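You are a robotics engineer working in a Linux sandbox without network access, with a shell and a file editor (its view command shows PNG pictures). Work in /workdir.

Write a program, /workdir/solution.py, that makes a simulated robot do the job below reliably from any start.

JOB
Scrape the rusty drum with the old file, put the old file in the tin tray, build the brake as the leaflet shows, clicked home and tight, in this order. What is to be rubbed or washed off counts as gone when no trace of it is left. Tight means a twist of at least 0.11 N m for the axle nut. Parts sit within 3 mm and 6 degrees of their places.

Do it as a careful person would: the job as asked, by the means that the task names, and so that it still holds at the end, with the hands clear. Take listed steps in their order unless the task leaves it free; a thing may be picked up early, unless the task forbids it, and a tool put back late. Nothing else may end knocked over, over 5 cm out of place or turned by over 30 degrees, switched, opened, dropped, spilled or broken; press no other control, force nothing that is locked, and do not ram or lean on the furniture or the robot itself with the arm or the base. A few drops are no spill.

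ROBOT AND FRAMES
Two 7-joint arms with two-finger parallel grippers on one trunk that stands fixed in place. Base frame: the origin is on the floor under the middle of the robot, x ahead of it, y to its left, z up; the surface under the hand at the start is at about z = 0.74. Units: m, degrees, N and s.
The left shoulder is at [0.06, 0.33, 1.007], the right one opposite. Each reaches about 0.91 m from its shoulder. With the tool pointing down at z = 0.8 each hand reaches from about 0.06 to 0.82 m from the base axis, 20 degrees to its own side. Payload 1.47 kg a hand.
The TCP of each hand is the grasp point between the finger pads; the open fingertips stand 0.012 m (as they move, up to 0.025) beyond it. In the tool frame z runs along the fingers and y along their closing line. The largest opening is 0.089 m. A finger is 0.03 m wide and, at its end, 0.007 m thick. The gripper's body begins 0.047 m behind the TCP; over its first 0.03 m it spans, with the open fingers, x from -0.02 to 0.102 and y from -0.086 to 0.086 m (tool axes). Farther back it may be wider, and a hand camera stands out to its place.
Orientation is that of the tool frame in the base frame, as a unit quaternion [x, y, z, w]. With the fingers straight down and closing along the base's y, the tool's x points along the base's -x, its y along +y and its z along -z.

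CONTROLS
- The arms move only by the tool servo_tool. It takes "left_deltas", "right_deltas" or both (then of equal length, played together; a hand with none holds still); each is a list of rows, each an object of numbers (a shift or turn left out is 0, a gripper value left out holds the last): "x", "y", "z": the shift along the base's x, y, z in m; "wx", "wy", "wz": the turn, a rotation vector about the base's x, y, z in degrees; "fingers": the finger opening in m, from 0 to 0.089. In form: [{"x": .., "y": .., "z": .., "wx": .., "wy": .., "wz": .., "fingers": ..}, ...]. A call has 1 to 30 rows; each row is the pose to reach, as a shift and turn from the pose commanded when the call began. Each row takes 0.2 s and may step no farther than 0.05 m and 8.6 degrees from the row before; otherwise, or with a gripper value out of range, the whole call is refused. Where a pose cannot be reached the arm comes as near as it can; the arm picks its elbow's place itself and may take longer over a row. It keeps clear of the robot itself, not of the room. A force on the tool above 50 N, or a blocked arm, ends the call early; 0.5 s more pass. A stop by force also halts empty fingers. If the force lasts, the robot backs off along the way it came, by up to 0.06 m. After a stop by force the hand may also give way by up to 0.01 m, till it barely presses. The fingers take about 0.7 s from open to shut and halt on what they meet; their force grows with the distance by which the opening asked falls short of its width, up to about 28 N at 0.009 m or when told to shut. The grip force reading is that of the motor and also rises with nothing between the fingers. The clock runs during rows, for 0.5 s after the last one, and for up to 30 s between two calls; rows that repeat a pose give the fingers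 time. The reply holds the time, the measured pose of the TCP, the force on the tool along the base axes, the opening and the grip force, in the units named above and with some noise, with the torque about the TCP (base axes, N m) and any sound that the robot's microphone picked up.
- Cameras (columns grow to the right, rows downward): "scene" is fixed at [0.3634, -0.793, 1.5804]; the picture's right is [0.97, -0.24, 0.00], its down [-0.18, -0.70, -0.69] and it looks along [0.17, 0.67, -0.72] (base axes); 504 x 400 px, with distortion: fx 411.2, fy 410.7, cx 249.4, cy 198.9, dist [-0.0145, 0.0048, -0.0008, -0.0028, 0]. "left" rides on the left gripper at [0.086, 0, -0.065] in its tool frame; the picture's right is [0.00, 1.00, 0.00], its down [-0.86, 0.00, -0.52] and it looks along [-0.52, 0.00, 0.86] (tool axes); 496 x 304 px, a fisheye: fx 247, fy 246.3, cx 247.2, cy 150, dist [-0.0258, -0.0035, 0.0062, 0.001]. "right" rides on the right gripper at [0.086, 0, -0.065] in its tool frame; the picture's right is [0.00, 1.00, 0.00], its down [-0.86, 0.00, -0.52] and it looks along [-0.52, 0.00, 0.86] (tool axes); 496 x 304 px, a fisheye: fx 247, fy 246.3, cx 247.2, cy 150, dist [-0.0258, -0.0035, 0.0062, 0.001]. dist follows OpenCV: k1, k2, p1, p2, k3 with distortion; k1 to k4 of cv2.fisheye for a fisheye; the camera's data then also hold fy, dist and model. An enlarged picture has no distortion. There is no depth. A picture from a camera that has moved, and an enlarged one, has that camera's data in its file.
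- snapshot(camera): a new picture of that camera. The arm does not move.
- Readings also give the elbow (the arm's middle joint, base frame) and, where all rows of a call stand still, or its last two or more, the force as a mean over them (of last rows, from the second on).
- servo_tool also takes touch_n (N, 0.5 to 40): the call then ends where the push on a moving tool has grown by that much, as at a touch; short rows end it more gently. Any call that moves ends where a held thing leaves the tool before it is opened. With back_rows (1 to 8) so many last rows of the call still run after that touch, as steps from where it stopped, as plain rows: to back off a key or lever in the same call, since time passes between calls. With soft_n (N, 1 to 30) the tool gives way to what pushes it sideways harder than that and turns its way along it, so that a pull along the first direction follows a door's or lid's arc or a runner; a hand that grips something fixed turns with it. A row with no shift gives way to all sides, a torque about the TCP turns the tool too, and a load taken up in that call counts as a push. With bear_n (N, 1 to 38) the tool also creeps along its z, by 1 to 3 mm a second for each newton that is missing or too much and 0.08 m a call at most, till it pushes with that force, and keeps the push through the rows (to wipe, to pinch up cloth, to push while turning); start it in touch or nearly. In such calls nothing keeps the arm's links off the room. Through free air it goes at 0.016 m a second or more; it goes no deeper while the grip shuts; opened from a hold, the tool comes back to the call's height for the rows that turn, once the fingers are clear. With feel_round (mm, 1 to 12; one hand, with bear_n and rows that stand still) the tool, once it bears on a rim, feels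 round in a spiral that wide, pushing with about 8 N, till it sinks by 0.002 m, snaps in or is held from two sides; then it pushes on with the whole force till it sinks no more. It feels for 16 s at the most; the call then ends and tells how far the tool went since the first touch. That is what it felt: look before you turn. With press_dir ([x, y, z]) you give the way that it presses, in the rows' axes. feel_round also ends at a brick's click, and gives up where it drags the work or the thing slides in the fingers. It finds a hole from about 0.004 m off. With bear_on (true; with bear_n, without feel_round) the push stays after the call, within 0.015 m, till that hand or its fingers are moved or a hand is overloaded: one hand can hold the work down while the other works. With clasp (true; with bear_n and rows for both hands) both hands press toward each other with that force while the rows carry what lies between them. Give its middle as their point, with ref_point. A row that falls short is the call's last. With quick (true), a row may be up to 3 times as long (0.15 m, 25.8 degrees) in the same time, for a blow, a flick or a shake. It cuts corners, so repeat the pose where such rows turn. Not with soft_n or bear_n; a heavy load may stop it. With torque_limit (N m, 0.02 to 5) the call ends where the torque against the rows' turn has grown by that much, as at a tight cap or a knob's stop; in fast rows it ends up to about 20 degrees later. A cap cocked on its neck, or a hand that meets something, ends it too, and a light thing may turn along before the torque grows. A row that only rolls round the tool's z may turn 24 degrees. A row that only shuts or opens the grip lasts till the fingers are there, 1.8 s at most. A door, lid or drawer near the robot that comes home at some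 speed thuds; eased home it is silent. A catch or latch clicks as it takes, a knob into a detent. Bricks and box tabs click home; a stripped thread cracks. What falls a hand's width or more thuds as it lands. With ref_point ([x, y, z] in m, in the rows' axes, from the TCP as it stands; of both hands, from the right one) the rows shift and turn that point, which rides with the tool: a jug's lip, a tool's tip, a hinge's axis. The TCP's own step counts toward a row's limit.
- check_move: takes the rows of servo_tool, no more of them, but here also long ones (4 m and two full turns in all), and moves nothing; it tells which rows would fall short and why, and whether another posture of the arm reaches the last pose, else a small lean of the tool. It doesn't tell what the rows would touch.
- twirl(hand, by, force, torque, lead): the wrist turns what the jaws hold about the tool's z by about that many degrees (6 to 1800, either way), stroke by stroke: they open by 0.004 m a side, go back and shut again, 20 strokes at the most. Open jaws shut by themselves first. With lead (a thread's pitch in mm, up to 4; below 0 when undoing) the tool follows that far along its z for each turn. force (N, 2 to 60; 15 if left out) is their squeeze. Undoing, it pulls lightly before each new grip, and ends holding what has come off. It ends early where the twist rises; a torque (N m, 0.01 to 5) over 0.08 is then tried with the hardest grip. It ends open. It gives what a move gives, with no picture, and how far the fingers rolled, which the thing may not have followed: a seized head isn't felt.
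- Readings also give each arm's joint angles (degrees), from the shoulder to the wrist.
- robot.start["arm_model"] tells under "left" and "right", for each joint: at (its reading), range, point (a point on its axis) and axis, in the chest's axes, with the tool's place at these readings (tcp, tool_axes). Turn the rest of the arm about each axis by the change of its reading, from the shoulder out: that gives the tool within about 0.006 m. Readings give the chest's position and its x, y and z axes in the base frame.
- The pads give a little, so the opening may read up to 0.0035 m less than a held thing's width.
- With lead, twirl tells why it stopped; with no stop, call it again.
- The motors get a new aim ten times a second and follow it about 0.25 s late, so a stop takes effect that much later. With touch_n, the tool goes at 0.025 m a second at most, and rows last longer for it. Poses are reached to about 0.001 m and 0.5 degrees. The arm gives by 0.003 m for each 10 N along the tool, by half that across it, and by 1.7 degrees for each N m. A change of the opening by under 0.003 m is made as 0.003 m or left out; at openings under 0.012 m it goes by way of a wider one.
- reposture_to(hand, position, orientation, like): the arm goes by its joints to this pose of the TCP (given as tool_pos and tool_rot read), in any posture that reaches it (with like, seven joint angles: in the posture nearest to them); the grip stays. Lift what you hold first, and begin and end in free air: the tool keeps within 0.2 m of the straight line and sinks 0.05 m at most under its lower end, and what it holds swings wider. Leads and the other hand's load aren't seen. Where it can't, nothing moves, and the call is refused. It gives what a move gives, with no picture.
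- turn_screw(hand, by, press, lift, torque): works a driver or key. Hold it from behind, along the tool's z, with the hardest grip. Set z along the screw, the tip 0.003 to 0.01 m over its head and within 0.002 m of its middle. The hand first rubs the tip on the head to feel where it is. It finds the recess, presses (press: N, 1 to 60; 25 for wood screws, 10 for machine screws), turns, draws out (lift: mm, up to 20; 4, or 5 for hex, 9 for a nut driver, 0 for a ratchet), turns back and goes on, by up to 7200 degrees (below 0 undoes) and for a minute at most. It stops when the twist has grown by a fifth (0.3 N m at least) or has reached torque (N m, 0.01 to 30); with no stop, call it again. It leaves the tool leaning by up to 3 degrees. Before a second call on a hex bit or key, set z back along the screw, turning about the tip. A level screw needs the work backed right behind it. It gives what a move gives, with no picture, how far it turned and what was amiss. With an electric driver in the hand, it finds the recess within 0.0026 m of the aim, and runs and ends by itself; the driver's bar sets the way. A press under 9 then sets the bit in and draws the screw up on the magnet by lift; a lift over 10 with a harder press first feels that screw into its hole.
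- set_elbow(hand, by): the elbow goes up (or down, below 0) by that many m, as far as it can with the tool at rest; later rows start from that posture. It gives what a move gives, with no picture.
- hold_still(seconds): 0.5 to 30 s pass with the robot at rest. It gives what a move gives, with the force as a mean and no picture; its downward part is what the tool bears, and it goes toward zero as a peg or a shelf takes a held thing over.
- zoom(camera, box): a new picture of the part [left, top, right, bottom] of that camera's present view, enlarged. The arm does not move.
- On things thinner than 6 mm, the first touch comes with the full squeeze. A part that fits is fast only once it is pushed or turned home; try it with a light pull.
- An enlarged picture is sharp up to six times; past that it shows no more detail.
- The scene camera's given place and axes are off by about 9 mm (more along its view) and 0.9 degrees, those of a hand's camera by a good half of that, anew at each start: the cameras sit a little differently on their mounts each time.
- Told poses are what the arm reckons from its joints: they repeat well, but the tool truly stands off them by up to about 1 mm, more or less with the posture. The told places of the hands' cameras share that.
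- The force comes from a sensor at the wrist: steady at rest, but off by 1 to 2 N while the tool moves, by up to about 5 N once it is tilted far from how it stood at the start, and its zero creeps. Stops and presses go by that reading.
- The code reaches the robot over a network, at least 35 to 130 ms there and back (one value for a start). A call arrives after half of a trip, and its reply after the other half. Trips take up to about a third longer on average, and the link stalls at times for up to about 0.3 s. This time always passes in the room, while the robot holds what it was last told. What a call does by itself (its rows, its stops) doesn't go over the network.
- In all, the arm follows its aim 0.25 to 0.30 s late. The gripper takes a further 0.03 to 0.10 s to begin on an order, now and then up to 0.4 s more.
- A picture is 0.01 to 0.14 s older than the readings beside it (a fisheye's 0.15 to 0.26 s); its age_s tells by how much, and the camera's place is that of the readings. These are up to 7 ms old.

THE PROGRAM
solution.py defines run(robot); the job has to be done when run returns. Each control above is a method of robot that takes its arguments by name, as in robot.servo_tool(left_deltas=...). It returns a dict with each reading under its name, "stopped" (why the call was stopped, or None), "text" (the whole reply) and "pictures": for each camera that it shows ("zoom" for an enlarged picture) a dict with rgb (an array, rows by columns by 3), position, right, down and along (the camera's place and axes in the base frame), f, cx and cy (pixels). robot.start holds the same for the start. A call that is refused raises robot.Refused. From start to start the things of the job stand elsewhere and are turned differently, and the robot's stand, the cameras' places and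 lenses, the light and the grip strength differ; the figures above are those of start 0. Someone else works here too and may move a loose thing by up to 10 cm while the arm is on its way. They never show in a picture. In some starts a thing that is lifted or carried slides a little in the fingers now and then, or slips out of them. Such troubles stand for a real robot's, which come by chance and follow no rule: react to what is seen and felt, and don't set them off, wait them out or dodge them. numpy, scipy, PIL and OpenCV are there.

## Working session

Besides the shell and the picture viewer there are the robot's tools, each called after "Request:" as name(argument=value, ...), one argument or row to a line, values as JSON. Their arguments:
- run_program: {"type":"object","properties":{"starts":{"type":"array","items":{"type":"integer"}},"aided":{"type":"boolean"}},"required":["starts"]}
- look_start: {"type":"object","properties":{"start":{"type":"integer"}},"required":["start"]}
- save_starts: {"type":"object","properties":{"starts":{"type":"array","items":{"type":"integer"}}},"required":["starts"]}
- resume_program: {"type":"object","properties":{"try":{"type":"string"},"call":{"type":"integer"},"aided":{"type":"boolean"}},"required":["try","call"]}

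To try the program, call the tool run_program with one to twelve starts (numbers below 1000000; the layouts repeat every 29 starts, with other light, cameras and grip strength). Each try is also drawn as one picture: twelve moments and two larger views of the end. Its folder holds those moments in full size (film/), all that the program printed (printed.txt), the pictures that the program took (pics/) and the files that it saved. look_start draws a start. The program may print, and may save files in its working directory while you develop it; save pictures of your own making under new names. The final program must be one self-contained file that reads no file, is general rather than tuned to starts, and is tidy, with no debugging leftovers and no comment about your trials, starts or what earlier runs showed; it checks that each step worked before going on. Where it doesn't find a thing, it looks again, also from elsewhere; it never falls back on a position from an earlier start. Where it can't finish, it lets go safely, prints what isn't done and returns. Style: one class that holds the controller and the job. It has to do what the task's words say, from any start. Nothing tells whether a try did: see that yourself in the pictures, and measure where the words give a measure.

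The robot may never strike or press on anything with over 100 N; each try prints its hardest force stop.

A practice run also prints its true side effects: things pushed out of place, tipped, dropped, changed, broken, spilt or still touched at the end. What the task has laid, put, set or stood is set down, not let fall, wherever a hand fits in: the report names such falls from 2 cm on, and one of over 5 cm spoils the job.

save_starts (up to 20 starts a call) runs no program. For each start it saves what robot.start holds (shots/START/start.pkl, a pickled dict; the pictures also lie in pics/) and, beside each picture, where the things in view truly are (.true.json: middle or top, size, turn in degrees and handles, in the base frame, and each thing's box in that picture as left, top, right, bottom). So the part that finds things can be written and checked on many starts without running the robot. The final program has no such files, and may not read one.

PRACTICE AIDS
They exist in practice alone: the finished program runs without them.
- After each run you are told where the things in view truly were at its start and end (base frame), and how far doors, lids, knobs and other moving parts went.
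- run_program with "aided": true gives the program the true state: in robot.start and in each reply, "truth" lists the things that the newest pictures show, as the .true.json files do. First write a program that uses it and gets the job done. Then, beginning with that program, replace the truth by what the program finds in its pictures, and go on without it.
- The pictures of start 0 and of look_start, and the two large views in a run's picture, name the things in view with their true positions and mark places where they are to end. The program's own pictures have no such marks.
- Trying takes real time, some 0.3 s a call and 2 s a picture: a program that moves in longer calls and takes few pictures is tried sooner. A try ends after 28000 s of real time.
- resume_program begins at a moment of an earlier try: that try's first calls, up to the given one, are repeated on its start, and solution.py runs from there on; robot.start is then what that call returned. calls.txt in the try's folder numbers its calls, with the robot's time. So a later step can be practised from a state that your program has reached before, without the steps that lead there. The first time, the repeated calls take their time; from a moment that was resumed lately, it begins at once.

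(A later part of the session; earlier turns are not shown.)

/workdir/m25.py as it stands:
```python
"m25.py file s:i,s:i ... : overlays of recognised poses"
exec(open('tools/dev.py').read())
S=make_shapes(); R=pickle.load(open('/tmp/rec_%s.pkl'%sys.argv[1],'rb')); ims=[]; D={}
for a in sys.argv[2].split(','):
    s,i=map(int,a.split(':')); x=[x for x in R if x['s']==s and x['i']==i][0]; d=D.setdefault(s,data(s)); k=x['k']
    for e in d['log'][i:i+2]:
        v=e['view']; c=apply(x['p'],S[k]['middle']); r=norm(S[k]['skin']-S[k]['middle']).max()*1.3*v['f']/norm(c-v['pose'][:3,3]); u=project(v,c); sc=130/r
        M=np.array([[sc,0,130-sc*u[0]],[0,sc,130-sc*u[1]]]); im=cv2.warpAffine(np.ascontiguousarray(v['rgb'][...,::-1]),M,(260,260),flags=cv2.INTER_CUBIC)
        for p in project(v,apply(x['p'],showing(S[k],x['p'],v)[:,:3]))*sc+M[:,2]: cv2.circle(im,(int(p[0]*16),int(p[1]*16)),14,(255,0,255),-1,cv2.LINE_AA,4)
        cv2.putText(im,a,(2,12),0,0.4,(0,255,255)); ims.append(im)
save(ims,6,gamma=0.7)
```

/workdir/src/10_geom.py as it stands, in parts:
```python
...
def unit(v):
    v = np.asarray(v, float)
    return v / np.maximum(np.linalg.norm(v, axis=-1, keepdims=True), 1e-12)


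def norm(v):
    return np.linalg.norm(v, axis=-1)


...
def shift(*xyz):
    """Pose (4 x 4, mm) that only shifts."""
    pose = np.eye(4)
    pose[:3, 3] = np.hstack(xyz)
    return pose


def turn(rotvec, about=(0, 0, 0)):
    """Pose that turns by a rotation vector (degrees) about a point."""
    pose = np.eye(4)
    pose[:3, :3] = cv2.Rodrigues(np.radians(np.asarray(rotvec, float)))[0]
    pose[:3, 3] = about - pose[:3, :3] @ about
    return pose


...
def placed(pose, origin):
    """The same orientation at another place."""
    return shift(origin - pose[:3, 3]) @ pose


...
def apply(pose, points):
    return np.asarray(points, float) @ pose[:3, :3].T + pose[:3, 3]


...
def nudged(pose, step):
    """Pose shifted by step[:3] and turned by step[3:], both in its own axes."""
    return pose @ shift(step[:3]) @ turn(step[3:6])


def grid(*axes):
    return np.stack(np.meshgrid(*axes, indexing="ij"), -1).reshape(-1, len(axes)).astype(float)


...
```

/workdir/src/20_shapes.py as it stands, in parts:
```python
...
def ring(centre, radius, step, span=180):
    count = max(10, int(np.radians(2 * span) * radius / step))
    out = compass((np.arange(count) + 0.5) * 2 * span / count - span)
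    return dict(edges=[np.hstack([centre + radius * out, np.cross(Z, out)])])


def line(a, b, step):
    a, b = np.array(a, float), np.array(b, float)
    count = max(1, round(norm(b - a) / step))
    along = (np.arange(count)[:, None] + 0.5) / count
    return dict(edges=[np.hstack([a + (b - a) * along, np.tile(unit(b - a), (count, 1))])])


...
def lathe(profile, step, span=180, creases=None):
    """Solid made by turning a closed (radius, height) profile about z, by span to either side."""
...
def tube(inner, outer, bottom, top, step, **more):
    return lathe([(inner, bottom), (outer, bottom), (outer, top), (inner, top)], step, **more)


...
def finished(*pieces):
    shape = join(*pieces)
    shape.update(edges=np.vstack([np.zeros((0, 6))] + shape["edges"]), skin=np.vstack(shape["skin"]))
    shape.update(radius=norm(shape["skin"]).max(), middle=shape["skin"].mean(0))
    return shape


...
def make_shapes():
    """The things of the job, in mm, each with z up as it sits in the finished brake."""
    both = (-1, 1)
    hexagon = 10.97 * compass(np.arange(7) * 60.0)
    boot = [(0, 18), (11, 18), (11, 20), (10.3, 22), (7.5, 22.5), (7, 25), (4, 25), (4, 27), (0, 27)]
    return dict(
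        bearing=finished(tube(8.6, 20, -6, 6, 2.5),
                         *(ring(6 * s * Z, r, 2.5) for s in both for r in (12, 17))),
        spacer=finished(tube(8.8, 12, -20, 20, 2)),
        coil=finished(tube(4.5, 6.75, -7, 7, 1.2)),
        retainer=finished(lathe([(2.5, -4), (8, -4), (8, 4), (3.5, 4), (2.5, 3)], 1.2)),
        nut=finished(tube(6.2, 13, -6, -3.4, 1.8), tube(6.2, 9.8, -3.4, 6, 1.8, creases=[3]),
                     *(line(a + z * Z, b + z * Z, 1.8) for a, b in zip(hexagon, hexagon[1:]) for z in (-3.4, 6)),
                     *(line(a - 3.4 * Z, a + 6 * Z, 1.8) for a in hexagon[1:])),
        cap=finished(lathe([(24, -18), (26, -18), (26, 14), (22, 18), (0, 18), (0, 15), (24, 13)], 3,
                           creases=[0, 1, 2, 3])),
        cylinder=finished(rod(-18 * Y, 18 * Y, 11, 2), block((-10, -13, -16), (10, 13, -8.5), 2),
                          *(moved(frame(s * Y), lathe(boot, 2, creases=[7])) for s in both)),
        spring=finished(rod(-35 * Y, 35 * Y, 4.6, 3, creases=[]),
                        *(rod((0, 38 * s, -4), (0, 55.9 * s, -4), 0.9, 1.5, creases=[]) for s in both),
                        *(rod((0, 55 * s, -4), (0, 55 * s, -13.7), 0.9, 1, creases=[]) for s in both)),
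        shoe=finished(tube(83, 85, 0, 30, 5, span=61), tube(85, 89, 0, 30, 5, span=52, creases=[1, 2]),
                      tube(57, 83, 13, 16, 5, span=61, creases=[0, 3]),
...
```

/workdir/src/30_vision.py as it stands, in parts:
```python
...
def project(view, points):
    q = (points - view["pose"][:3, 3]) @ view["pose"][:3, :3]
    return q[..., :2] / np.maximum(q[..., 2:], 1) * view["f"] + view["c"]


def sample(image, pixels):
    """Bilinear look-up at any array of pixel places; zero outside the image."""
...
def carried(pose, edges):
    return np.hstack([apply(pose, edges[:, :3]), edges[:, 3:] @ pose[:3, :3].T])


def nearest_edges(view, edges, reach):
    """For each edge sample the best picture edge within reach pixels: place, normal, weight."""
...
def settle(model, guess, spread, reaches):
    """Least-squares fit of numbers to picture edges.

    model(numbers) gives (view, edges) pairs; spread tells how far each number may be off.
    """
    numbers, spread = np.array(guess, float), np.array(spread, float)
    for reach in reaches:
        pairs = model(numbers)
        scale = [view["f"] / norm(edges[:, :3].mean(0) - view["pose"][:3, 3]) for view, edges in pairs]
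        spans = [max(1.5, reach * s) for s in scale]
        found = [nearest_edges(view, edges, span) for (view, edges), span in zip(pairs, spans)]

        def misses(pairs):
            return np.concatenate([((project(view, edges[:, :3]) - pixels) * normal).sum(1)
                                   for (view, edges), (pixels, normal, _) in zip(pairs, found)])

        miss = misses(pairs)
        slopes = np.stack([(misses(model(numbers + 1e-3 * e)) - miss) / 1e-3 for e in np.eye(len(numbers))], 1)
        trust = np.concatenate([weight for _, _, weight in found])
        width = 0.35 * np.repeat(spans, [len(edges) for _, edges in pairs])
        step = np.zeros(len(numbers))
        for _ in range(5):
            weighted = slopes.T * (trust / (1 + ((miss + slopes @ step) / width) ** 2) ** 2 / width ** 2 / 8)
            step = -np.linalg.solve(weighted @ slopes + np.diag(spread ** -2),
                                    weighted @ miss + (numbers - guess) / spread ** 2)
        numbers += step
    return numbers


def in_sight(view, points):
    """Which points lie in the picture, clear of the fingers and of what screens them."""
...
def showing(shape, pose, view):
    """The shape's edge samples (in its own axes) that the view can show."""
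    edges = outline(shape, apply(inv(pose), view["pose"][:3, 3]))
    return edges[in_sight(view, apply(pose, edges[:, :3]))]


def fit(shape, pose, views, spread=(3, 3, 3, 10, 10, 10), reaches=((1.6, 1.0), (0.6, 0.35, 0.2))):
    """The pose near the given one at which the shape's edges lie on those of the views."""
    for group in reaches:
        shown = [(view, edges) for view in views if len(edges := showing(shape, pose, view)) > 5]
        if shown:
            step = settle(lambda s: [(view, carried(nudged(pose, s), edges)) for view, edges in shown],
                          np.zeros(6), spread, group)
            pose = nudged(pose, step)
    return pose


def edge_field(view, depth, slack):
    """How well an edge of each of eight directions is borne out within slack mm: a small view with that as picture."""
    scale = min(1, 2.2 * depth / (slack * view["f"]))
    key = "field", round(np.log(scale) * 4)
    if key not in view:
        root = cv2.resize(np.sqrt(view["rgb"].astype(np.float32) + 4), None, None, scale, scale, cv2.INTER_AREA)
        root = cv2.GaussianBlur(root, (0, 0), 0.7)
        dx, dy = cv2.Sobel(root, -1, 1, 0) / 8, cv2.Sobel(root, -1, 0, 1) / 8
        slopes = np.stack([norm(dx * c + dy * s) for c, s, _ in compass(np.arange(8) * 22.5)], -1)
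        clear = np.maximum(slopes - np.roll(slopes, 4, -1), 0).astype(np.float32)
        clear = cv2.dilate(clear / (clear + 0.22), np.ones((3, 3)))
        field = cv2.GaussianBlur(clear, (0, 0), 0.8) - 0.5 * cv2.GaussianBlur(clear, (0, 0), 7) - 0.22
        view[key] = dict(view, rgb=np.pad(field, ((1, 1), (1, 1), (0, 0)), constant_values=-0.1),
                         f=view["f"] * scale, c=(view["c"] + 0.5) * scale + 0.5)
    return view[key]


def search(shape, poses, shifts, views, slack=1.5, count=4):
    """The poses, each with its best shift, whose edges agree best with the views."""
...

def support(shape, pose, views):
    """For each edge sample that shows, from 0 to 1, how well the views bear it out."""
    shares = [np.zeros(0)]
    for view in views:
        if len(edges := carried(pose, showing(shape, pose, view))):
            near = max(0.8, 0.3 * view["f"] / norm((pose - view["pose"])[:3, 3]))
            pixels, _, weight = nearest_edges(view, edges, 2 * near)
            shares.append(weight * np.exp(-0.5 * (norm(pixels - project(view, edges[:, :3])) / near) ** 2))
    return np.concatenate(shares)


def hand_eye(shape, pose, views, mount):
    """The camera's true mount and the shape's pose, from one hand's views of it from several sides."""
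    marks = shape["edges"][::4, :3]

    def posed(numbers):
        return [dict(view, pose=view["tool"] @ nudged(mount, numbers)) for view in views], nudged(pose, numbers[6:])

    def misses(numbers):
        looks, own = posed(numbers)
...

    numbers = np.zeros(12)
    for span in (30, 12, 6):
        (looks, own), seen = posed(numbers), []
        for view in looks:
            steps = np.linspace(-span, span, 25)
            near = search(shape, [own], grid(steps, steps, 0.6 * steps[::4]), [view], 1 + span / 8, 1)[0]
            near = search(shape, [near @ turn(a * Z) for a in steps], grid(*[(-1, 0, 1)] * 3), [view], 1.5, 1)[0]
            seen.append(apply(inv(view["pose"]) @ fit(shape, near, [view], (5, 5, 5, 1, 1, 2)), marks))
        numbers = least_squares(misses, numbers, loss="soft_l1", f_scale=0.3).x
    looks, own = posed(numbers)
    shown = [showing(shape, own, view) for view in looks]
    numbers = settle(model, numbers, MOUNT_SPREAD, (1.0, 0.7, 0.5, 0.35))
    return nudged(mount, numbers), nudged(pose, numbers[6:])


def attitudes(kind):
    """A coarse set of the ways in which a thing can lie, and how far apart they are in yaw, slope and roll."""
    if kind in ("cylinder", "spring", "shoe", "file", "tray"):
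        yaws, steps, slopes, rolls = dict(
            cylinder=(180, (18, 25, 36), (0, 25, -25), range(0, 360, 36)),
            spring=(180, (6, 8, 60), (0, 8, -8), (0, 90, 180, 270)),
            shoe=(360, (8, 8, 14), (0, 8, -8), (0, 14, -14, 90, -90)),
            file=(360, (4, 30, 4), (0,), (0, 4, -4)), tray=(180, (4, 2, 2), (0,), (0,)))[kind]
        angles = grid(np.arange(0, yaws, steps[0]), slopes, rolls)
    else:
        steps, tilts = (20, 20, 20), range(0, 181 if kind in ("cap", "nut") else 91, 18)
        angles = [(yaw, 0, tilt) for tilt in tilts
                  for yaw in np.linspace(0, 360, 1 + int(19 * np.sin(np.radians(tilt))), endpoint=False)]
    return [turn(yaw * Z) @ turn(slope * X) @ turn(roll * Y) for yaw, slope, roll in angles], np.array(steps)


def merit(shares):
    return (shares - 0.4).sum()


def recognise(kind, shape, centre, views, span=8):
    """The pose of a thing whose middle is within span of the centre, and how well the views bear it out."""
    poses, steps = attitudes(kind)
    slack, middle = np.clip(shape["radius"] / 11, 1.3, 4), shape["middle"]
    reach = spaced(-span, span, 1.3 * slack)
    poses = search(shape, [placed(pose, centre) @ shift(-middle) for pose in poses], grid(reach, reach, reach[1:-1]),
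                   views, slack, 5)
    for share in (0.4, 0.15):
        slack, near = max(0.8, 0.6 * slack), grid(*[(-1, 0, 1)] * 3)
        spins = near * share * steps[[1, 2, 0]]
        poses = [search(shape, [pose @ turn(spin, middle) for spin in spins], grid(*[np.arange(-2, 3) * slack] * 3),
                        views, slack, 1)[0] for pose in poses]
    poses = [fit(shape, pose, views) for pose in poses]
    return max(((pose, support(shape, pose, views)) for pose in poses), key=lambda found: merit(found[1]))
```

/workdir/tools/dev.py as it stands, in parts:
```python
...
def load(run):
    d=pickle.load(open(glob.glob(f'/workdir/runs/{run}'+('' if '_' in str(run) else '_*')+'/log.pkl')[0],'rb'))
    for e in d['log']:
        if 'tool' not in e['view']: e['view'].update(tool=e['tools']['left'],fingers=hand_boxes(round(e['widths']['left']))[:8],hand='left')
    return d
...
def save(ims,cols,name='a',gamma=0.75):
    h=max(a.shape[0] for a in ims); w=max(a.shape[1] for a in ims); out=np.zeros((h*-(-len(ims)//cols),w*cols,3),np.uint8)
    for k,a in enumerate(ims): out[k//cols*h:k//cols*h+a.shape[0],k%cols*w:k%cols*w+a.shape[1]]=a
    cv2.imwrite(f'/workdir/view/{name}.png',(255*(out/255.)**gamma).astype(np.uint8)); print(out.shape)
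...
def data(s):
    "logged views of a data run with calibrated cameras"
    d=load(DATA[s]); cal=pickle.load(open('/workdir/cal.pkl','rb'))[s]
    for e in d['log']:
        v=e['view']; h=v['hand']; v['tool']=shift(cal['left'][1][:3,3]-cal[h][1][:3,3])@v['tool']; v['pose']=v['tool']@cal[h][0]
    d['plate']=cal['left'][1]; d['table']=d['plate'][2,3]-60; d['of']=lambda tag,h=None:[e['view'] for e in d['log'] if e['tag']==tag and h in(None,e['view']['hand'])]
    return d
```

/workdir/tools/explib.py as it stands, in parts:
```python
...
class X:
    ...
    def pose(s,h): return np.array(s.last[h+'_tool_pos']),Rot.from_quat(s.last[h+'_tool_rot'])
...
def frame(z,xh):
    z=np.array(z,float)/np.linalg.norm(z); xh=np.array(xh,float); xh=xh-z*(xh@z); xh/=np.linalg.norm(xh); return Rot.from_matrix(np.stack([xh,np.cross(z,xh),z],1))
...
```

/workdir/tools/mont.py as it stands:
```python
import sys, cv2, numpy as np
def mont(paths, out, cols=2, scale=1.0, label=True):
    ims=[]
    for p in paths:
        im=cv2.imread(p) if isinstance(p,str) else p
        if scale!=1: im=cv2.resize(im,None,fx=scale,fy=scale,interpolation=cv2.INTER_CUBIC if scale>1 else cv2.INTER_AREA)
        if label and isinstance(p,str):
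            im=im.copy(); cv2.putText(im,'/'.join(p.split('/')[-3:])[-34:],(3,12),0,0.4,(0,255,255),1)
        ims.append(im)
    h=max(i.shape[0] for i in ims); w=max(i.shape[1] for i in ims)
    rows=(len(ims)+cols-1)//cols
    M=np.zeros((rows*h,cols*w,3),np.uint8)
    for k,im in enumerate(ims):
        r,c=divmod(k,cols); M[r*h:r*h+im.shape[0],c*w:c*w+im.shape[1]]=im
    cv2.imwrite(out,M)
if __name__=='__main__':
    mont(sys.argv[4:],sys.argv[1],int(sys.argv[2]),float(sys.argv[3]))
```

View /workdir/view/a.png

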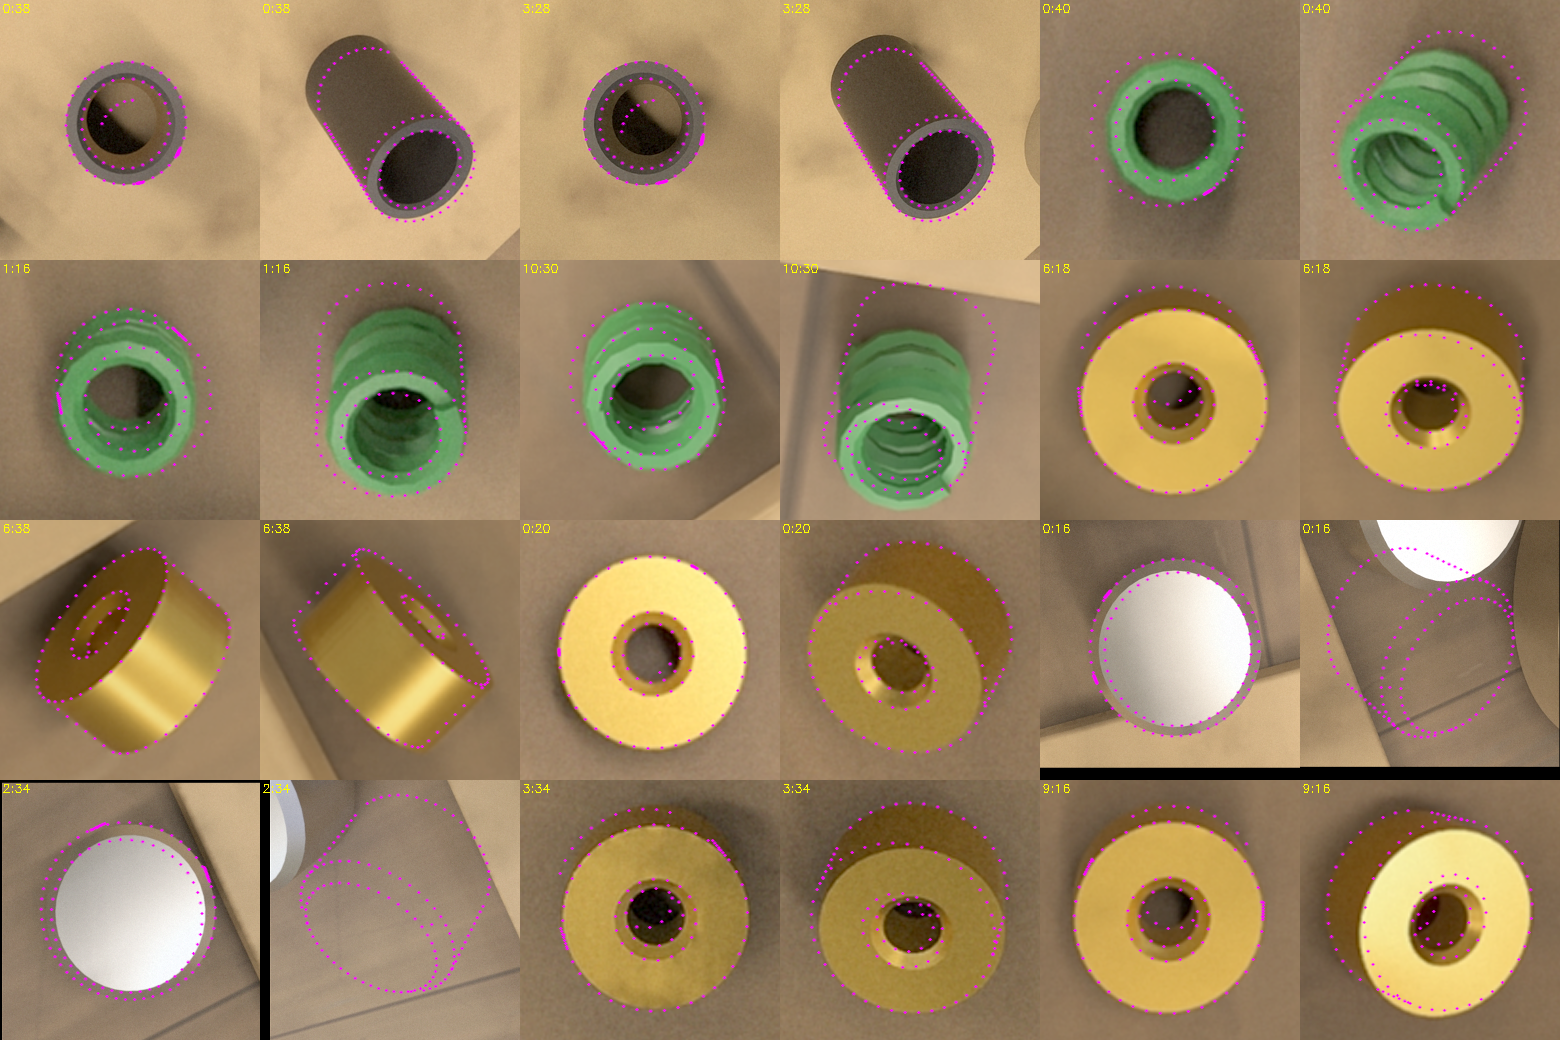

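```bash
cd /workdir; python3 - <<'EOF'
s=open('src/30_vision.py').read()
a=s.index("def fit("); b=s.index("def edge_field")
s=s[:a]+'''def support(view, edges):
    """For each edge sample, from 0 to 1, how well the view bears it out."""
    near = max(0.8, 0.3 * view["f"] / norm(edges[:, :3].mean(0) - view["pose"][:3, 3]))
    pixels, _, weight = nearest_edges(view, edges, 2 * near)
    return weight * np.exp(-0.5 * (norm(pixels - project(view, edges[:, :3])) / near) ** 2)


def fit(shape, pose, views, spread=(3, 3, 3, 10, 10, 10), play=0.6, reaches=((1.6, 1.0), (0.6, 0.35, 0.2))):
    """The pose near the given one at which the shape's edges lie on those of the views, and their support.

    Each view may be off sideways by about play.
    """
    def model(numbers):
        own = nudged(pose, numbers)
        return [(view, carried(shift(view["pose"][:3, :2] @ off) @ own, edges))
                for view, off, edges in zip(views, numbers[6:].reshape(-1, 2), shown) if len(edges) > 5]

    numbers = np.zeros(6 + 2 * len(views))
    for group in reaches:
        shown = [showing(shape, nudged(pose, numbers), view) for view in views]
        if not model(numbers):
            return pose, np.zeros(1)
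        numbers = settle(model, numbers, np.r_[spread, [play] * 2 * len(views)], group)
    return nudged(pose, numbers), np.concatenate([support(*pair) for pair in model(numbers)])


'''+s[b:]
a=s.index("def support(shape"); b=s.index("def hand_eye")
s=s[:a]+s[b:]
s=s.replace('''    model(numbers) gives (view, edges) pairs; spread tells how far each number may be off.
''','''    model(numbers) gives (view, edges) pairs; spread tells how far from zero each number may be.
''').replace("weighted @ miss + (numbers - guess) / spread ** 2)","weighted @ miss + numbers / spread ** 2)")
s=s.replace("fit(shape, near, [view], (5, 5, 5, 1, 1, 2)), marks))","fit(shape, near, [view], (5, 5, 5, 1, 1, 2), 0.01)[0], marks))")
s=s.replace('''    poses = [fit(shape, pose, views) for pose in poses]
    return max(((pose, support(shape, pose, views)) for pose in poses), key=lambda found: merit(found[1]))
''','''    return max((fit(shape, pose, views) for pose in poses), key=lambda found: merit(found[1]))
''')
open('src/30_vision.py','w').write(s)
s=open('src/20_shapes.py').read()
s=s.replace("coil=finished(tube(4.5, 6.75, -7, 7, 1.2))","coil=finished(tube(3.8, 6.2, -6.2, 6.2, 1.2))").replace("lathe([(2.5, -4), (8, -4), (8, 4), (3.5, 4), (2.5, 3)], 1.2)","lathe([(2.5, -3), (3.5, -4), (8, -4), (8, 4), (3.5, 4), (2.5, 3)], 1.2)")
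open('src/20_shapes.py','w').write(s)
EOF
export OMP_NUM_THREADS=1 OPENBLAS_NUM_THREADS=1; python3 m24.py bearing,spacer,coil,retainer,nut,cap;  python3 - <<'EOF'
import pickle
R=pickle.load(open('/tmp/rec_bearing.pkl','rb'))
print([(x['s'],x['i'],round(float(x['sup']),2)) for x in R if x['k'] in('bearing',)])
EOF
python3 m25.py bearing 0:22,5:24,6:36,7:30,1:28,9:28,6:30,6:32,0:40,10:30,1:16,4:14
```

```text
== bearing 22 good support 0.76..0.81 off [-0.1 -0.   0.4] [0.5 0.7 0.5] tilt err 0.2 t 1.2
== spacer 11 good support 0.78..0.90 off [-0.1  0.2 -0.5] [0.4 1.1 0.3] tilt err 1.9 t 0.8
   BAD s3 i28 sup 0.79 [ 1.9  1.4 -0.1] tilt 5 true 0
   BAD s6 i34 sup 0.73 [ 1.2  1.8 -0.6] tilt 6 true 0
   BAD s7 i18 sup 0.77 [-2.2 -1.5  1.1] tilt 6 true 0
== coil 22 good support 0.73..0.87 off [-0.2  0.  -0. ] [0.4 0.7 0.7] tilt err 1.2 t 1.0
   BAD s0 i40 sup 0.90 [-0.  -0.6 -0.6] tilt 5 true 0
   BAD s2 i32 sup 0.82 [-1.  -0.4  0.6] tilt 6 true 0
   BAD s3 i20 sup 0.55 [-0.2 -0.9 -2.8] tilt 1 true 0
   BAD s5 i22 sup 0.82 [ 0.4 -0.3 -0.7] tilt 6 true 0
   BAD s7 i20 sup 0.77 [ 0.6 -0.4  2.7] tilt 10 true 0
   BAD s8 i36 sup 0.80 [-0.3  0.3 -1.4] tilt 8 true 0
== retainer 22 good support 0.95..0.99 off [0.  0.1 0.3] [0.6 0.6 0.5] tilt err 0.7 t 1.2
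== nut 11 good support 0.52..0.82 off [0.1 0.  0.1] [0.8 0.5 0.6] tilt err 0.6 t 2.7
   BAD s1 i22 sup 0.55 [ 0.8  0.6 -1.7] tilt 18 true 0
== cap 6 good support 0.61..0.64 off [ 0.2  0.4 -0.1] [0.8 0.9 0.5] tilt err 0.6 t 1.0
   BAD s0 i16 sup 0.47 [ 4.4  0.2 -2.7] tilt 18 true 16
   BAD s2 i34 sup 0.36 [ 1.5 -2.8  2.2] tilt 15 true 0
[(0, 24, 0.8), (0, 30, 0.79), (1, 24, 0.8), (1, 30, 0.79), (2, 14, 0.78), (2, 26, 0.79), (3, 22, 0.8), (3, 36, 0.78), (4, 28, 0.8), (4, 30, 0.8), (5, 26, 0.78), (5, 28, 0.81), (6, 30, 0.77), (6, 32, 0.76), (7, 26, 0.81), (7, 32, 0.79), (8, 16, 0.79), (8, 22, 0.78), (9, 14, 0.76), (9, 40, 0.76), (10, 24, 0.79), (10, 26, 0.78)]
(1040, 1560, 3)
```

View /workdir/view/a.png

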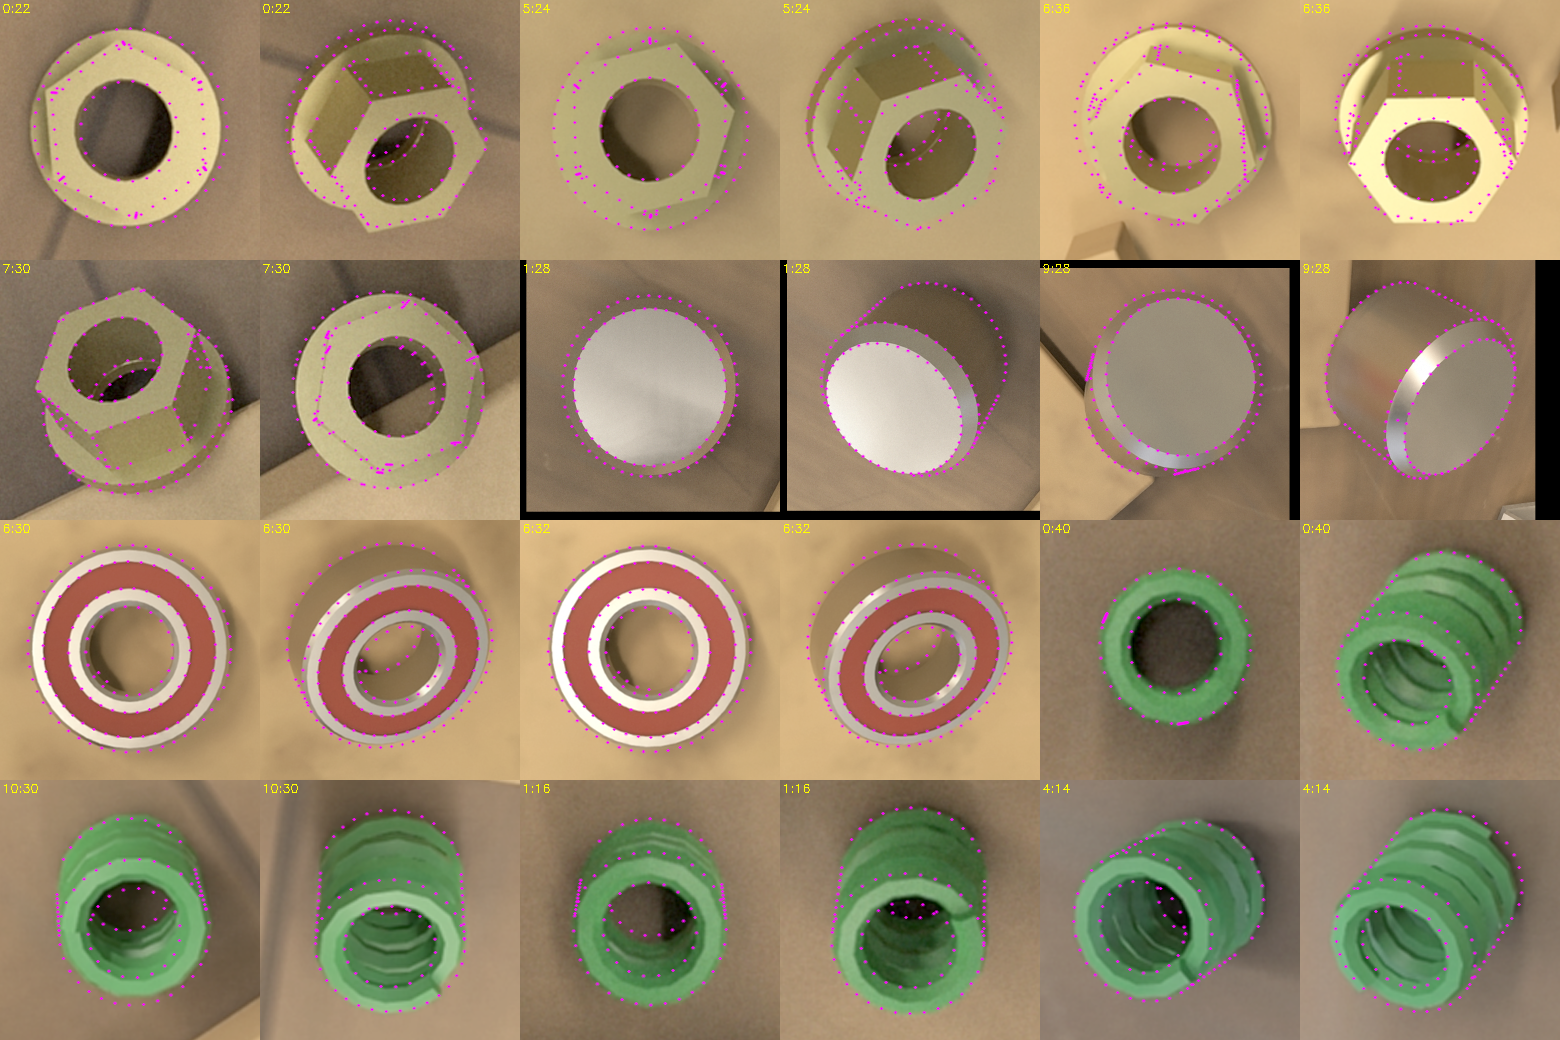

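```bash
cd /workdir; python3 - <<'EOF'
s=open('src/30_vision.py').read()
s=s.replace('''        steps, tilts = (20, 20, 20), range''','''        steps, tilts = (50, 20, 20), range''')
s=s.replace('''    return max((fit(shape, pose, views) for pose in poses), key=lambda found: merit(found[1]))
''','''    pose, shares = max((fit(shape, pose, views) for pose in poses), key=lambda found: merit(found[1]))
    if abs(pose[2, 2]) > 0.97:
        level = frame(pose[2, 2] * Z, pose[:3, 0], apply(pose, middle)) @ shift(-middle)
        level, borne = fit(shape, level, views, (3, 3, 3, 1e-3, 1e-3, 10))
        if borne.mean() > shares.mean() - 0.07:
            return level, borne
    return pose, shares
''')
s=s.replace('''    return [turn(yaw * Z) @ turn(slope * X) @ turn(roll * Y) for yaw, slope, roll in angles], np.array(steps)
''','''    return [turn(yaw * Z) @ turn(slope * X) @ turn(roll * Y) @ turn(spin * Z) for yaw, slope, roll in angles
            for spin in ((0, 30) if kind == "nut" else (0,))], np.array(steps)
''')
open('src/30_vision.py','w').write(s)
s=open('src/20_shapes.py').read()
a=s.index("        nut=finished("); b=s.index("        cap=finished(")
s=s[:a]+s[a:b].replace("-3.4","-4").replace("- 3.4","- 4").replace("6.2, 13,","6.2, 12.5,")+s[b:]
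open('src/20_shapes.py','w').write(s)
EOF
cat > m26.py <<'EOF'
"ring-by-ring size check of the round parts"
exec(open('tools/dev.py').read())
S=make_shapes(); R=pickle.load(open('/tmp/rec_%s.pkl'%sys.argv[1],'rb')); D={s:data(s) for s in range(11)}
for k in sys.argv[2].split(','):
    V=[]; sh=S[k]
    for x in R:
        if x['k']==k and x['tt']==0 and x['tilt']==0 and x['sup']>0.55:
            for e in D[x['s']]['log'][x['i']:x['i']+2]:
                v=e['view']; p=fit(sh,x['p'],[v],(1e-3,)*6,2)[0]
                off=settle(lambda n,E=showing(sh,p,v):[(v,carried(shift(v['pose'][:3,:2]@n)@p,E))],np.zeros(2),[2,2],(1.2,0.8,0.5,0.3)); p=shift(v['pose'][:3,:2]@off)@p; V.append((v,p,showing(sh,p,v)))
    rz=np.unique(np.round(np.c_[norm(sh['edges'][:,:2]),sh['edges'][:,2]],1),axis=0,return_counts=True); print('==',k,len(V))
    for (r,z),n in zip(*rz):
        if n<10: continue
        W=[(v,p,E[(np.abs(norm(E[:,:2])-r)<0.06)&(np.abs(E[:,2]-z)<0.06)&(np.abs(E[:,5])<0.01)]) for v,p,E in V]; W=[w for w in W if len(w[2])>2]
        if len(W)<3: continue
        def model(a): return [(v,carried(p,E+np.c_[a[0]*unit(E[:,:3]*[1,1,0])+a[1]*Z,0*E[:,3:]])) for v,p,E in W]
        a=settle(model,np.zeros(2),[2,2],(1.2,0.8,0.5,0.3)); print('  r%.1f z%.1f -> r%.2f z%.2f  sup %.2f n%d'%(r,z,r+a[0],z+a[1],np.concatenate([support(*q) for q in model(a)]).mean(),sum(len(w[2]) for w in W)/len(V)))
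EOF
export OMP_NUM_THREADS=1 OPENBLAS_NUM_THREADS=1; python3 m24.py bearing,spacer,coil,retainer,nut,cap; python3 m26.py bearing bearing,spacer,coil,retainer,nut,cap
```

```text
== bearing 22 good support 0.76..0.81 off [-0.1 -0.   0.5] [0.5 0.8 0.6] tilt err 0.0 t 1.3
== spacer 11 good support 0.68..0.89 off [-0.1  0.1 -0.6] [0.4 0.7 0.2] tilt err 0.0 t 0.8
   BAD s3 i28 sup 0.79 [ 0.4 -2.1  0.2] tilt 7 true 0
   BAD s7 i18 sup 0.78 [-2.3 -1.1  0.9] tilt 6 true 0
   BAD s8 i28 sup 0.77 [ 0.  -1.7  0.1] tilt 5 true 0
== coil 22 good support 0.73..0.85 off [-0.2  0.   0. ] [0.4 0.7 0.6] tilt err 1.0 t 1.0
   BAD s3 i20 sup 0.57 [-0.2 -0.9 -3. ] tilt 0 true 0
== retainer 22 good support 0.94..0.99 off [0.  0.1 0.4] [0.6 0.6 0.5] tilt err 0.0 t 1.2
== nut 11 good support 0.66..0.79 off [0.2 0.2 0.9] [0.7 0.7 0.6] tilt err 0.2 t 4.7
   BAD s1 i22 sup 0.65 [-0.4 -0.5  3.8] tilt 0 true 0
== cap 6 good support 0.59..0.62 off [ 0.1  0.3 -0.1] [0.7 1.  0.5] tilt err 0.0 t 1.0
   BAD s0 i16 sup 0.48 [ 5.2  0.4 -2.9] tilt 20 true 16
   BAD s2 i34 sup 0.37 [ 1.2 -5.6  5.5] tilt 18 true 0
== bearing 20
  r8.6 z-6.0 -> r8.81 z-5.04  sup 0.87 n4
  r8.6 z6.0 -> r8.77 z4.97  sup 0.93 n21
  r12.0 z6.0 -> r12.00 z6.02  sup 1.00 n30
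  r17.0 z6.0 -> r17.01 z6.00  sup 1.00 n42
  r20.0 z-6.0 -> r19.88 z-5.25  sup 0.88 n9
  r20.0 z6.0 -> r19.90 z5.13  sup 0.84 n50
== spacer 0
== coil 42
  r3.8 z-6.2 -> r4.07 z-6.24  sup 0.83 n2
  r3.8 z6.2 -> r3.81 z6.15  sup 0.81 n19
  r6.2 z-6.2 -> r6.36 z-5.18  sup 0.84 n9
  r6.2 z6.2 -> r5.81 z6.82  sup 0.81 n32
== retainer 38
  r2.5 z-3.0 -> r2.53 z-3.04  sup 0.90 n1
  r2.5 z3.0 -> r2.49 z2.96  sup 0.94 n13
  r3.5 z4.0 -> r3.53 z4.03  sup 0.97 n18
  r8.0 z-4.0 -> r7.97 z-3.99  sup 0.98 n9
  r8.0 z4.0 -> r8.01 z3.97  sup 0.99 n41
== nut 12
  r6.2 z-6.0 -> r6.31 z-5.78  sup 0.93 n3
  r6.2 z-4.0 -> r6.00 z-3.62  sup 0.84 n4
  r6.2 z6.0 -> r6.23 z6.02  sup 0.99 n21
  r9.5 z6.0 -> r9.50 z5.98  sup 0.86 n12
  r9.9 z-4.0 -> r9.89 z-3.57  sup 0.81 n3
  r9.9 z6.0 -> r9.90 z5.98  sup 0.85 n12
  r10.5 z-4.0 -> r10.59 z-3.34  sup 0.59 n7
  r10.5 z6.0 -> r10.49 z5.99  sup 0.82 n12
  r12.5 z-6.0 -> r12.52 z-6.45  sup 0.80 n9
  r12.5 z-4.0 -> r12.74 z-3.57  sup 0.91 n35
== cap 4
  r22.0 z18.0 -> r22.00 z18.00  sup 0.99 n46
  r26.0 z14.0 -> r25.49 z13.92  sup 0.92 n48
```

```bash
cd /workdir; python3 - <<'EOF'
s=open('src/30_vision.py').read()
s=s.replace('''    numbers = np.zeros(6 + 2 * len(views))
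    for group''','''    numbers, aside = np.zeros(6), grid(*[np.linspace(-4, 4, 13) * play] * 2)
    for view in views:
        axes = view["pose"][:3, :2]
        numbers = np.r_[numbers, (search(shape, [pose], aside @ axes.T, [view], 0.8, 1)[0] - pose)[:3, 3] @ axes]
    for group''')
open('src/30_vision.py','w').write(s)
s=open('src/20_shapes.py').read()
a=s.index("        bearing=finished("); b=s.index("        spacer=finished(")
s=s[:a]+'''        bearing=finished(lathe([(8.7, -5), (9.7, -6), (19, -6), (19.95, -5), (19.95, 5), (19, 6), (9.7, 6), (8.7, 5)], 2.5),
                         *(ring(6 * s * Z, r, 2.5) for s in both for r in (12, 17))),
'''+s[b:]
a=s.index("        nut=finished("); b=s.index("        cap=finished(")
s=s[:a]+s[a:b].replace("-4","-3.6").replace("- 4","- 3.6").replace("6.2, 12.5, -6, -3.6, 1.8)","6.2, 12.7, -6, -3.6, 1.8, creases=[0, 1, 2])")+s[b:]
s=s.replace("(24, -18), (26, -18), (26, 14)","(23.5, -18), (25.6, -18), (25.6, 14)").replace("(0, 15), (24, 13)","(0, 15), (23.5, 13)")
open('src/20_shapes.py','w').write(s)
EOF
sed -i "s/x\['tilt'\]==0/x['tilt']<0.1/" m26.py
export OMP_NUM_THREADS=1 OPENBLAS_NUM_THREADS=1; python3 m24.py bearing,spacer,coil,retainer,nut,cap; python3 m26.py bearing spacer,cap,nut;  python3 m24.py cylinder,spring,shoe
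```

```text
== bearing 22 good support 0.87..0.95 off [-0.1  0.   0.7] [0.5 0.8 0.6] tilt err 0.0 t 1.5
== spacer 11 good support 0.84..0.89 off [ 0.  -0.  -0.4] [0.5 0.7 0.5] tilt err 0.0 t 0.8
== coil 22 good support 0.74..0.86 off [-0.2 -0.  -0. ] [0.4 0.7 0.6] tilt err 0.9 t 1.0
   BAD s3 i20 sup 0.55 [-0.8 -0.9 -4.8] tilt 0 true 0
== retainer 22 good support 0.94..0.99 off [0.  0.1 0.4] [0.6 0.6 0.5] tilt err 0.0 t 1.1
== nut 11 good support 0.70..0.88 off [0.2 0.2 1.2] [0.7 0.7 0.6] tilt err 0.1 t 4.1
== cap 6 good support 0.48..0.89 off [ 0.   0.2 -0.1] [0.8 0.9 0.4] tilt err 1.4 t 1.0
   BAD s1 i28 sup 0.51 [-3.7 -0.5 -5.5] tilt 168 true 0
   BAD s2 i34 sup 0.37 [ 1.3 -5.   6.7] tilt 18 true 0
== spacer 22
  r8.8 z-20.0 -> r8.93 z-19.23  sup 0.88 n2
  r8.8 z20.0 -> r8.84 z19.02  sup 0.97 n27
  r12.0 z-20.0 -> r11.98 z-20.01  sup 0.97 n9
  r12.0 z20.0 -> r12.01 z19.99  sup 0.97 n37
== cap 4
  r22.0 z18.0 -> r22.04 z17.99  sup 0.99 n46
  r25.6 z14.0 -> r25.54 z13.91  sup 0.95 n46
== nut 20
  r6.2 z-6.0 -> r6.32 z-5.81  sup 0.93 n3
  r6.2 z6.0 -> r6.22 z6.02  sup 0.99 n21
  r9.5 z6.0 -> r9.48 z5.98  sup 0.85 n12
  r9.9 z-3.6 -> r9.88 z-3.53  sup 0.80 n3
  r9.9 z6.0 -> r9.88 z5.98  sup 0.83 n12
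  r10.5 z-3.6 -> r10.87 z-2.85  sup 0.61 n7
  r10.5 z6.0 -> r10.48 z5.98  sup 0.81 n12
  r12.7 z-6.0 -> r12.27 z-6.80  sup 0.75 n8
  r12.7 z-3.6 -> r12.72 z-3.57  sup 0.93 n37
== cylinder 11 good support 0.75..0.86 off [-0.2 -0.1 -0.4] [0.7 0.6 0.3] tilt err 1.8 t 3.0
   BAD s6 i28 sup 0.12 [-13.   -6.6   2.7] tilt 0 true 86
   BAD s10 i22 sup 0.84 [ 0.2 -0.3 -0.1] tilt 92 true 86
== spring 22 good support 0.69..0.93 off [ 0.1  0.1 -0.2] [0.7 0.6 0.7] tilt err 2.0 t 2.7
   BAD s9 i38 sup 0.92 [-0.5  0.7 -1.4] tilt 96 true 90
== shoe 22 good support 0.68..0.74 off [ 0.2  0.5 -0.2] [1.1 1.2 0.4] tilt err 0.0 t 5.5
   BAD s2 i16 sup 0.68 [-2.8 -0.6 -0. ] tilt 0 true 0
   BAD s9 i24 sup 0.75 [ 2.8  1.8 -0.3] tilt 0 true 0
```

```bash
cd /workdir; python3 - <<'EOF'
import pickle
R=pickle.load(open('/tmp/rec_bearing.pkl','rb'))+pickle.load(open('/tmp/rec_cylinder.pkl','rb')); pickle.dump(R,open('/tmp/rec_all.pkl','wb'))
print([(x['k'],x['s'],x['i'],x['tt']) for x in R if x['k'] in('cylinder','spring') and x['tt'] not in (86,90)])
EOF
sed -i 's/sc=130\/r/sc=190\/r/; s/130-sc/190-sc/g; s/(260,260)/(380,380)/; s/save(ims,6/save(ims,4/' m25.py; python3 m25.py all 2:16,9:24,1:28,3:20,10:22,9:38
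```

```text
[('spring', 0, 36, 177), ('cylinder', 1, 20, 153), ('spring', 4, 36, 177), ('spring', 6, 14, 98), ('spring', 7, 40, 180), ('spring', 8, 32, 0), ('spring', 10, 28, 132)]
(1140, 1520, 3)
```

View /workdir/view/a.png

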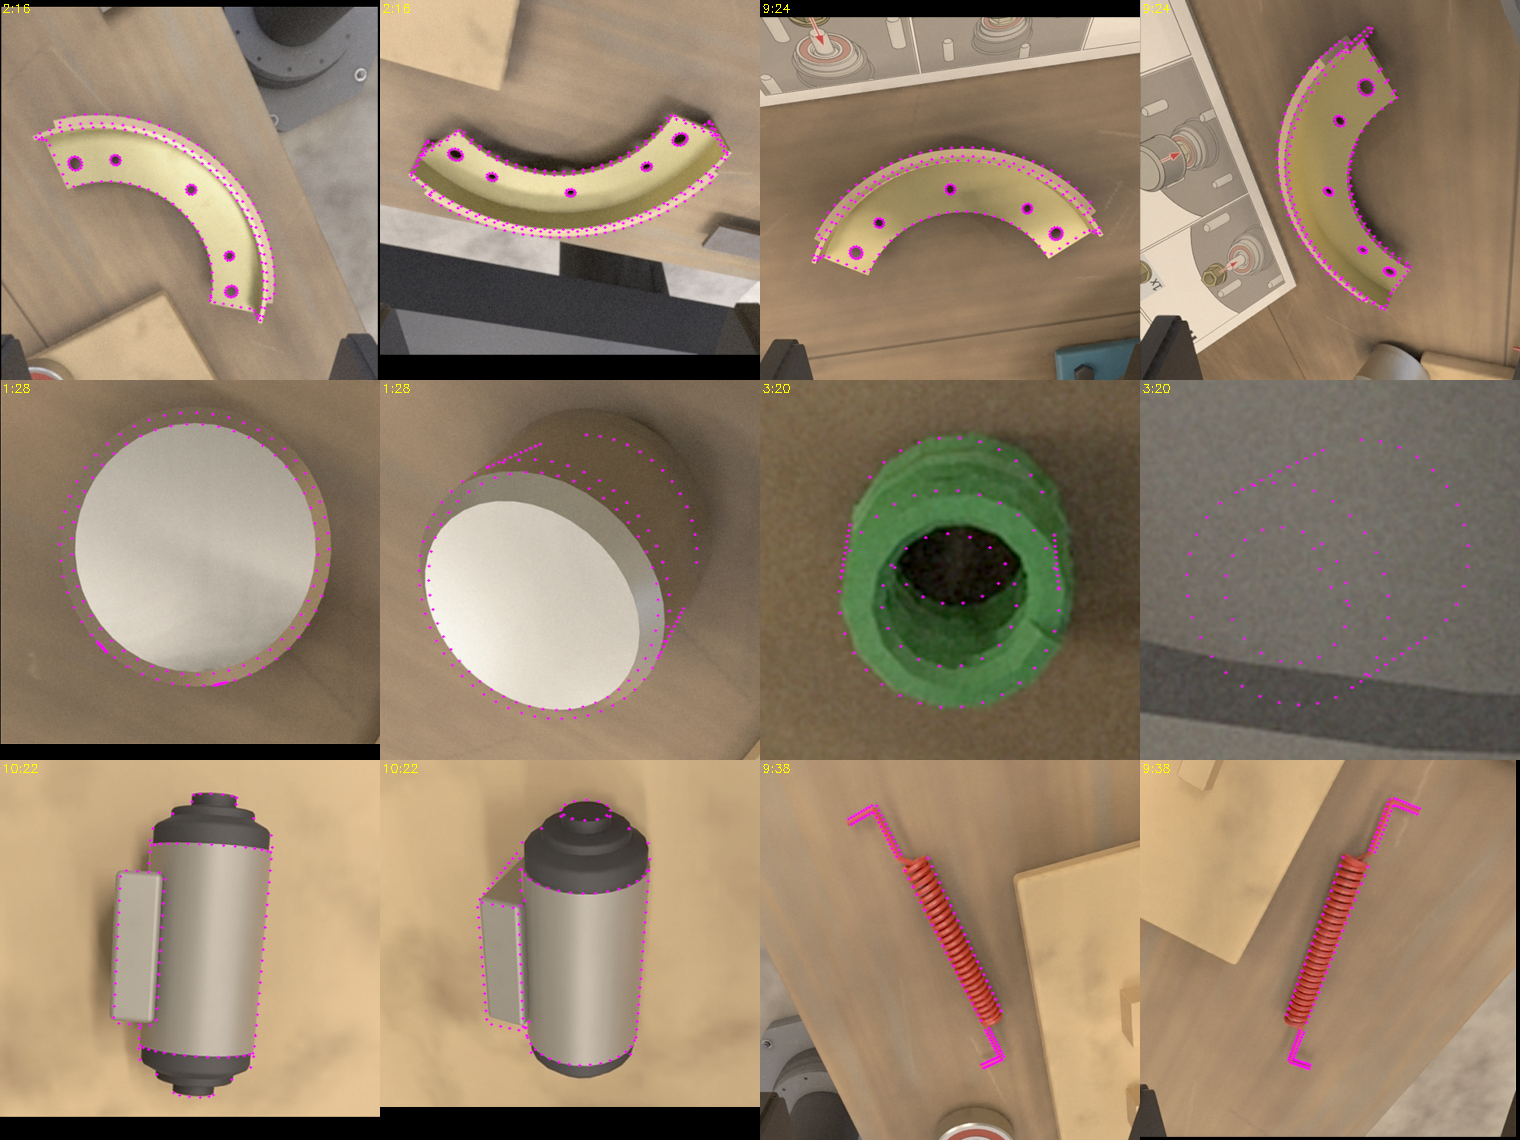

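```bash
cd /workdir; python3 - <<'EOF'
s=open('src/30_vision.py').read()
s=s.replace('''    poses = search(shape, [placed(pose, centre) @ shift(-middle) for pose in poses], grid(reach, reach, reach[1:-1]),
                   views, slack, 5)
''','''    poses = [found for side in (-1, 0, 1) for found in search(
        shape, [placed(pose, centre) @ shift(-middle) for pose in poses if round(0.7 * pose[2, 2]) == side],
        grid(reach, reach, reach[1:-1]), views, slack, 3 - abs(side))]
''')
open('src/30_vision.py','w').write(s)
s=open('src/20_shapes.py').read()
s=s.replace("spacer=finished(tube(8.8, 12, -20, 20, 2))","spacer=finished(lathe([(8.8, -19), (9.8, -20), (12, -20), (12, 20), (9.8, 20), (8.8, 19)], 2))")
open('src/20_shapes.py','w').write(s)
EOF
cat > m27.py <<'EOF'
exec(open('tools/dev.py').read())
xs=np.arange(560,-380,-1.5); ys=np.arange(900,-700,-1.5); G=grid(xs,ys,[0]); A=[]
for s in range(11):
    d=data(s); P=G+d['plate'][:3,3]-60*Z; best=np.zeros((len(P),3),np.float32); W=np.zeros(len(P))
    for v in d['of']('tile')+d['of']('start'):
        ok=in_sight(v,P); w=ok*(v['f']/norm(P-v['pose'][:3,3]))*np.abs(unit(P-v['pose'][:3,3])[:,2])**2; m=w>W; best[m]=sample(v['rgb'],project(v,P[m])); W[m]=w[m]
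    A.append(best.reshape(len(xs),len(ys),3))
    if s==3: print([e['truth']['centre'] for e in d['log'][20:21]],d['plate'][:3,3],[e['view']['pose'][:3,3] for e in d['log'][20:22]])
M=np.median(A,0).astype(np.uint8)[...,::-1].copy()
for x in range(-300,600,100): cv2.putText(M,str(x),(2,int((560-x)/1.5)),0,0.4,(0,255,255)); cv2.line(M,(30,int((560-x)/1.5)),(40,int((560-x)/1.5)),(0,255,255))
for y in range(-600,900,100): cv2.putText(M,str(y),(int((900-y)/1.5),12),0,0.4,(0,255,255)); cv2.line(M,(int((900-y)/1.5),12),(int((900-y)/1.5),22),(0,255,255))
save([M,A[9].astype(np.uint8)[...,::-1]],1,gamma=0.8)
EOF
python3 m27.py
```

```text
[[0.685, 0.031, 0.747]] [613.8764 -60.4091 800.2114] [array([725.9199,  42.6876, 897.1311]), array([611.154 ,  21.1002, 885.4101])]
(1254, 1067, 3)
```

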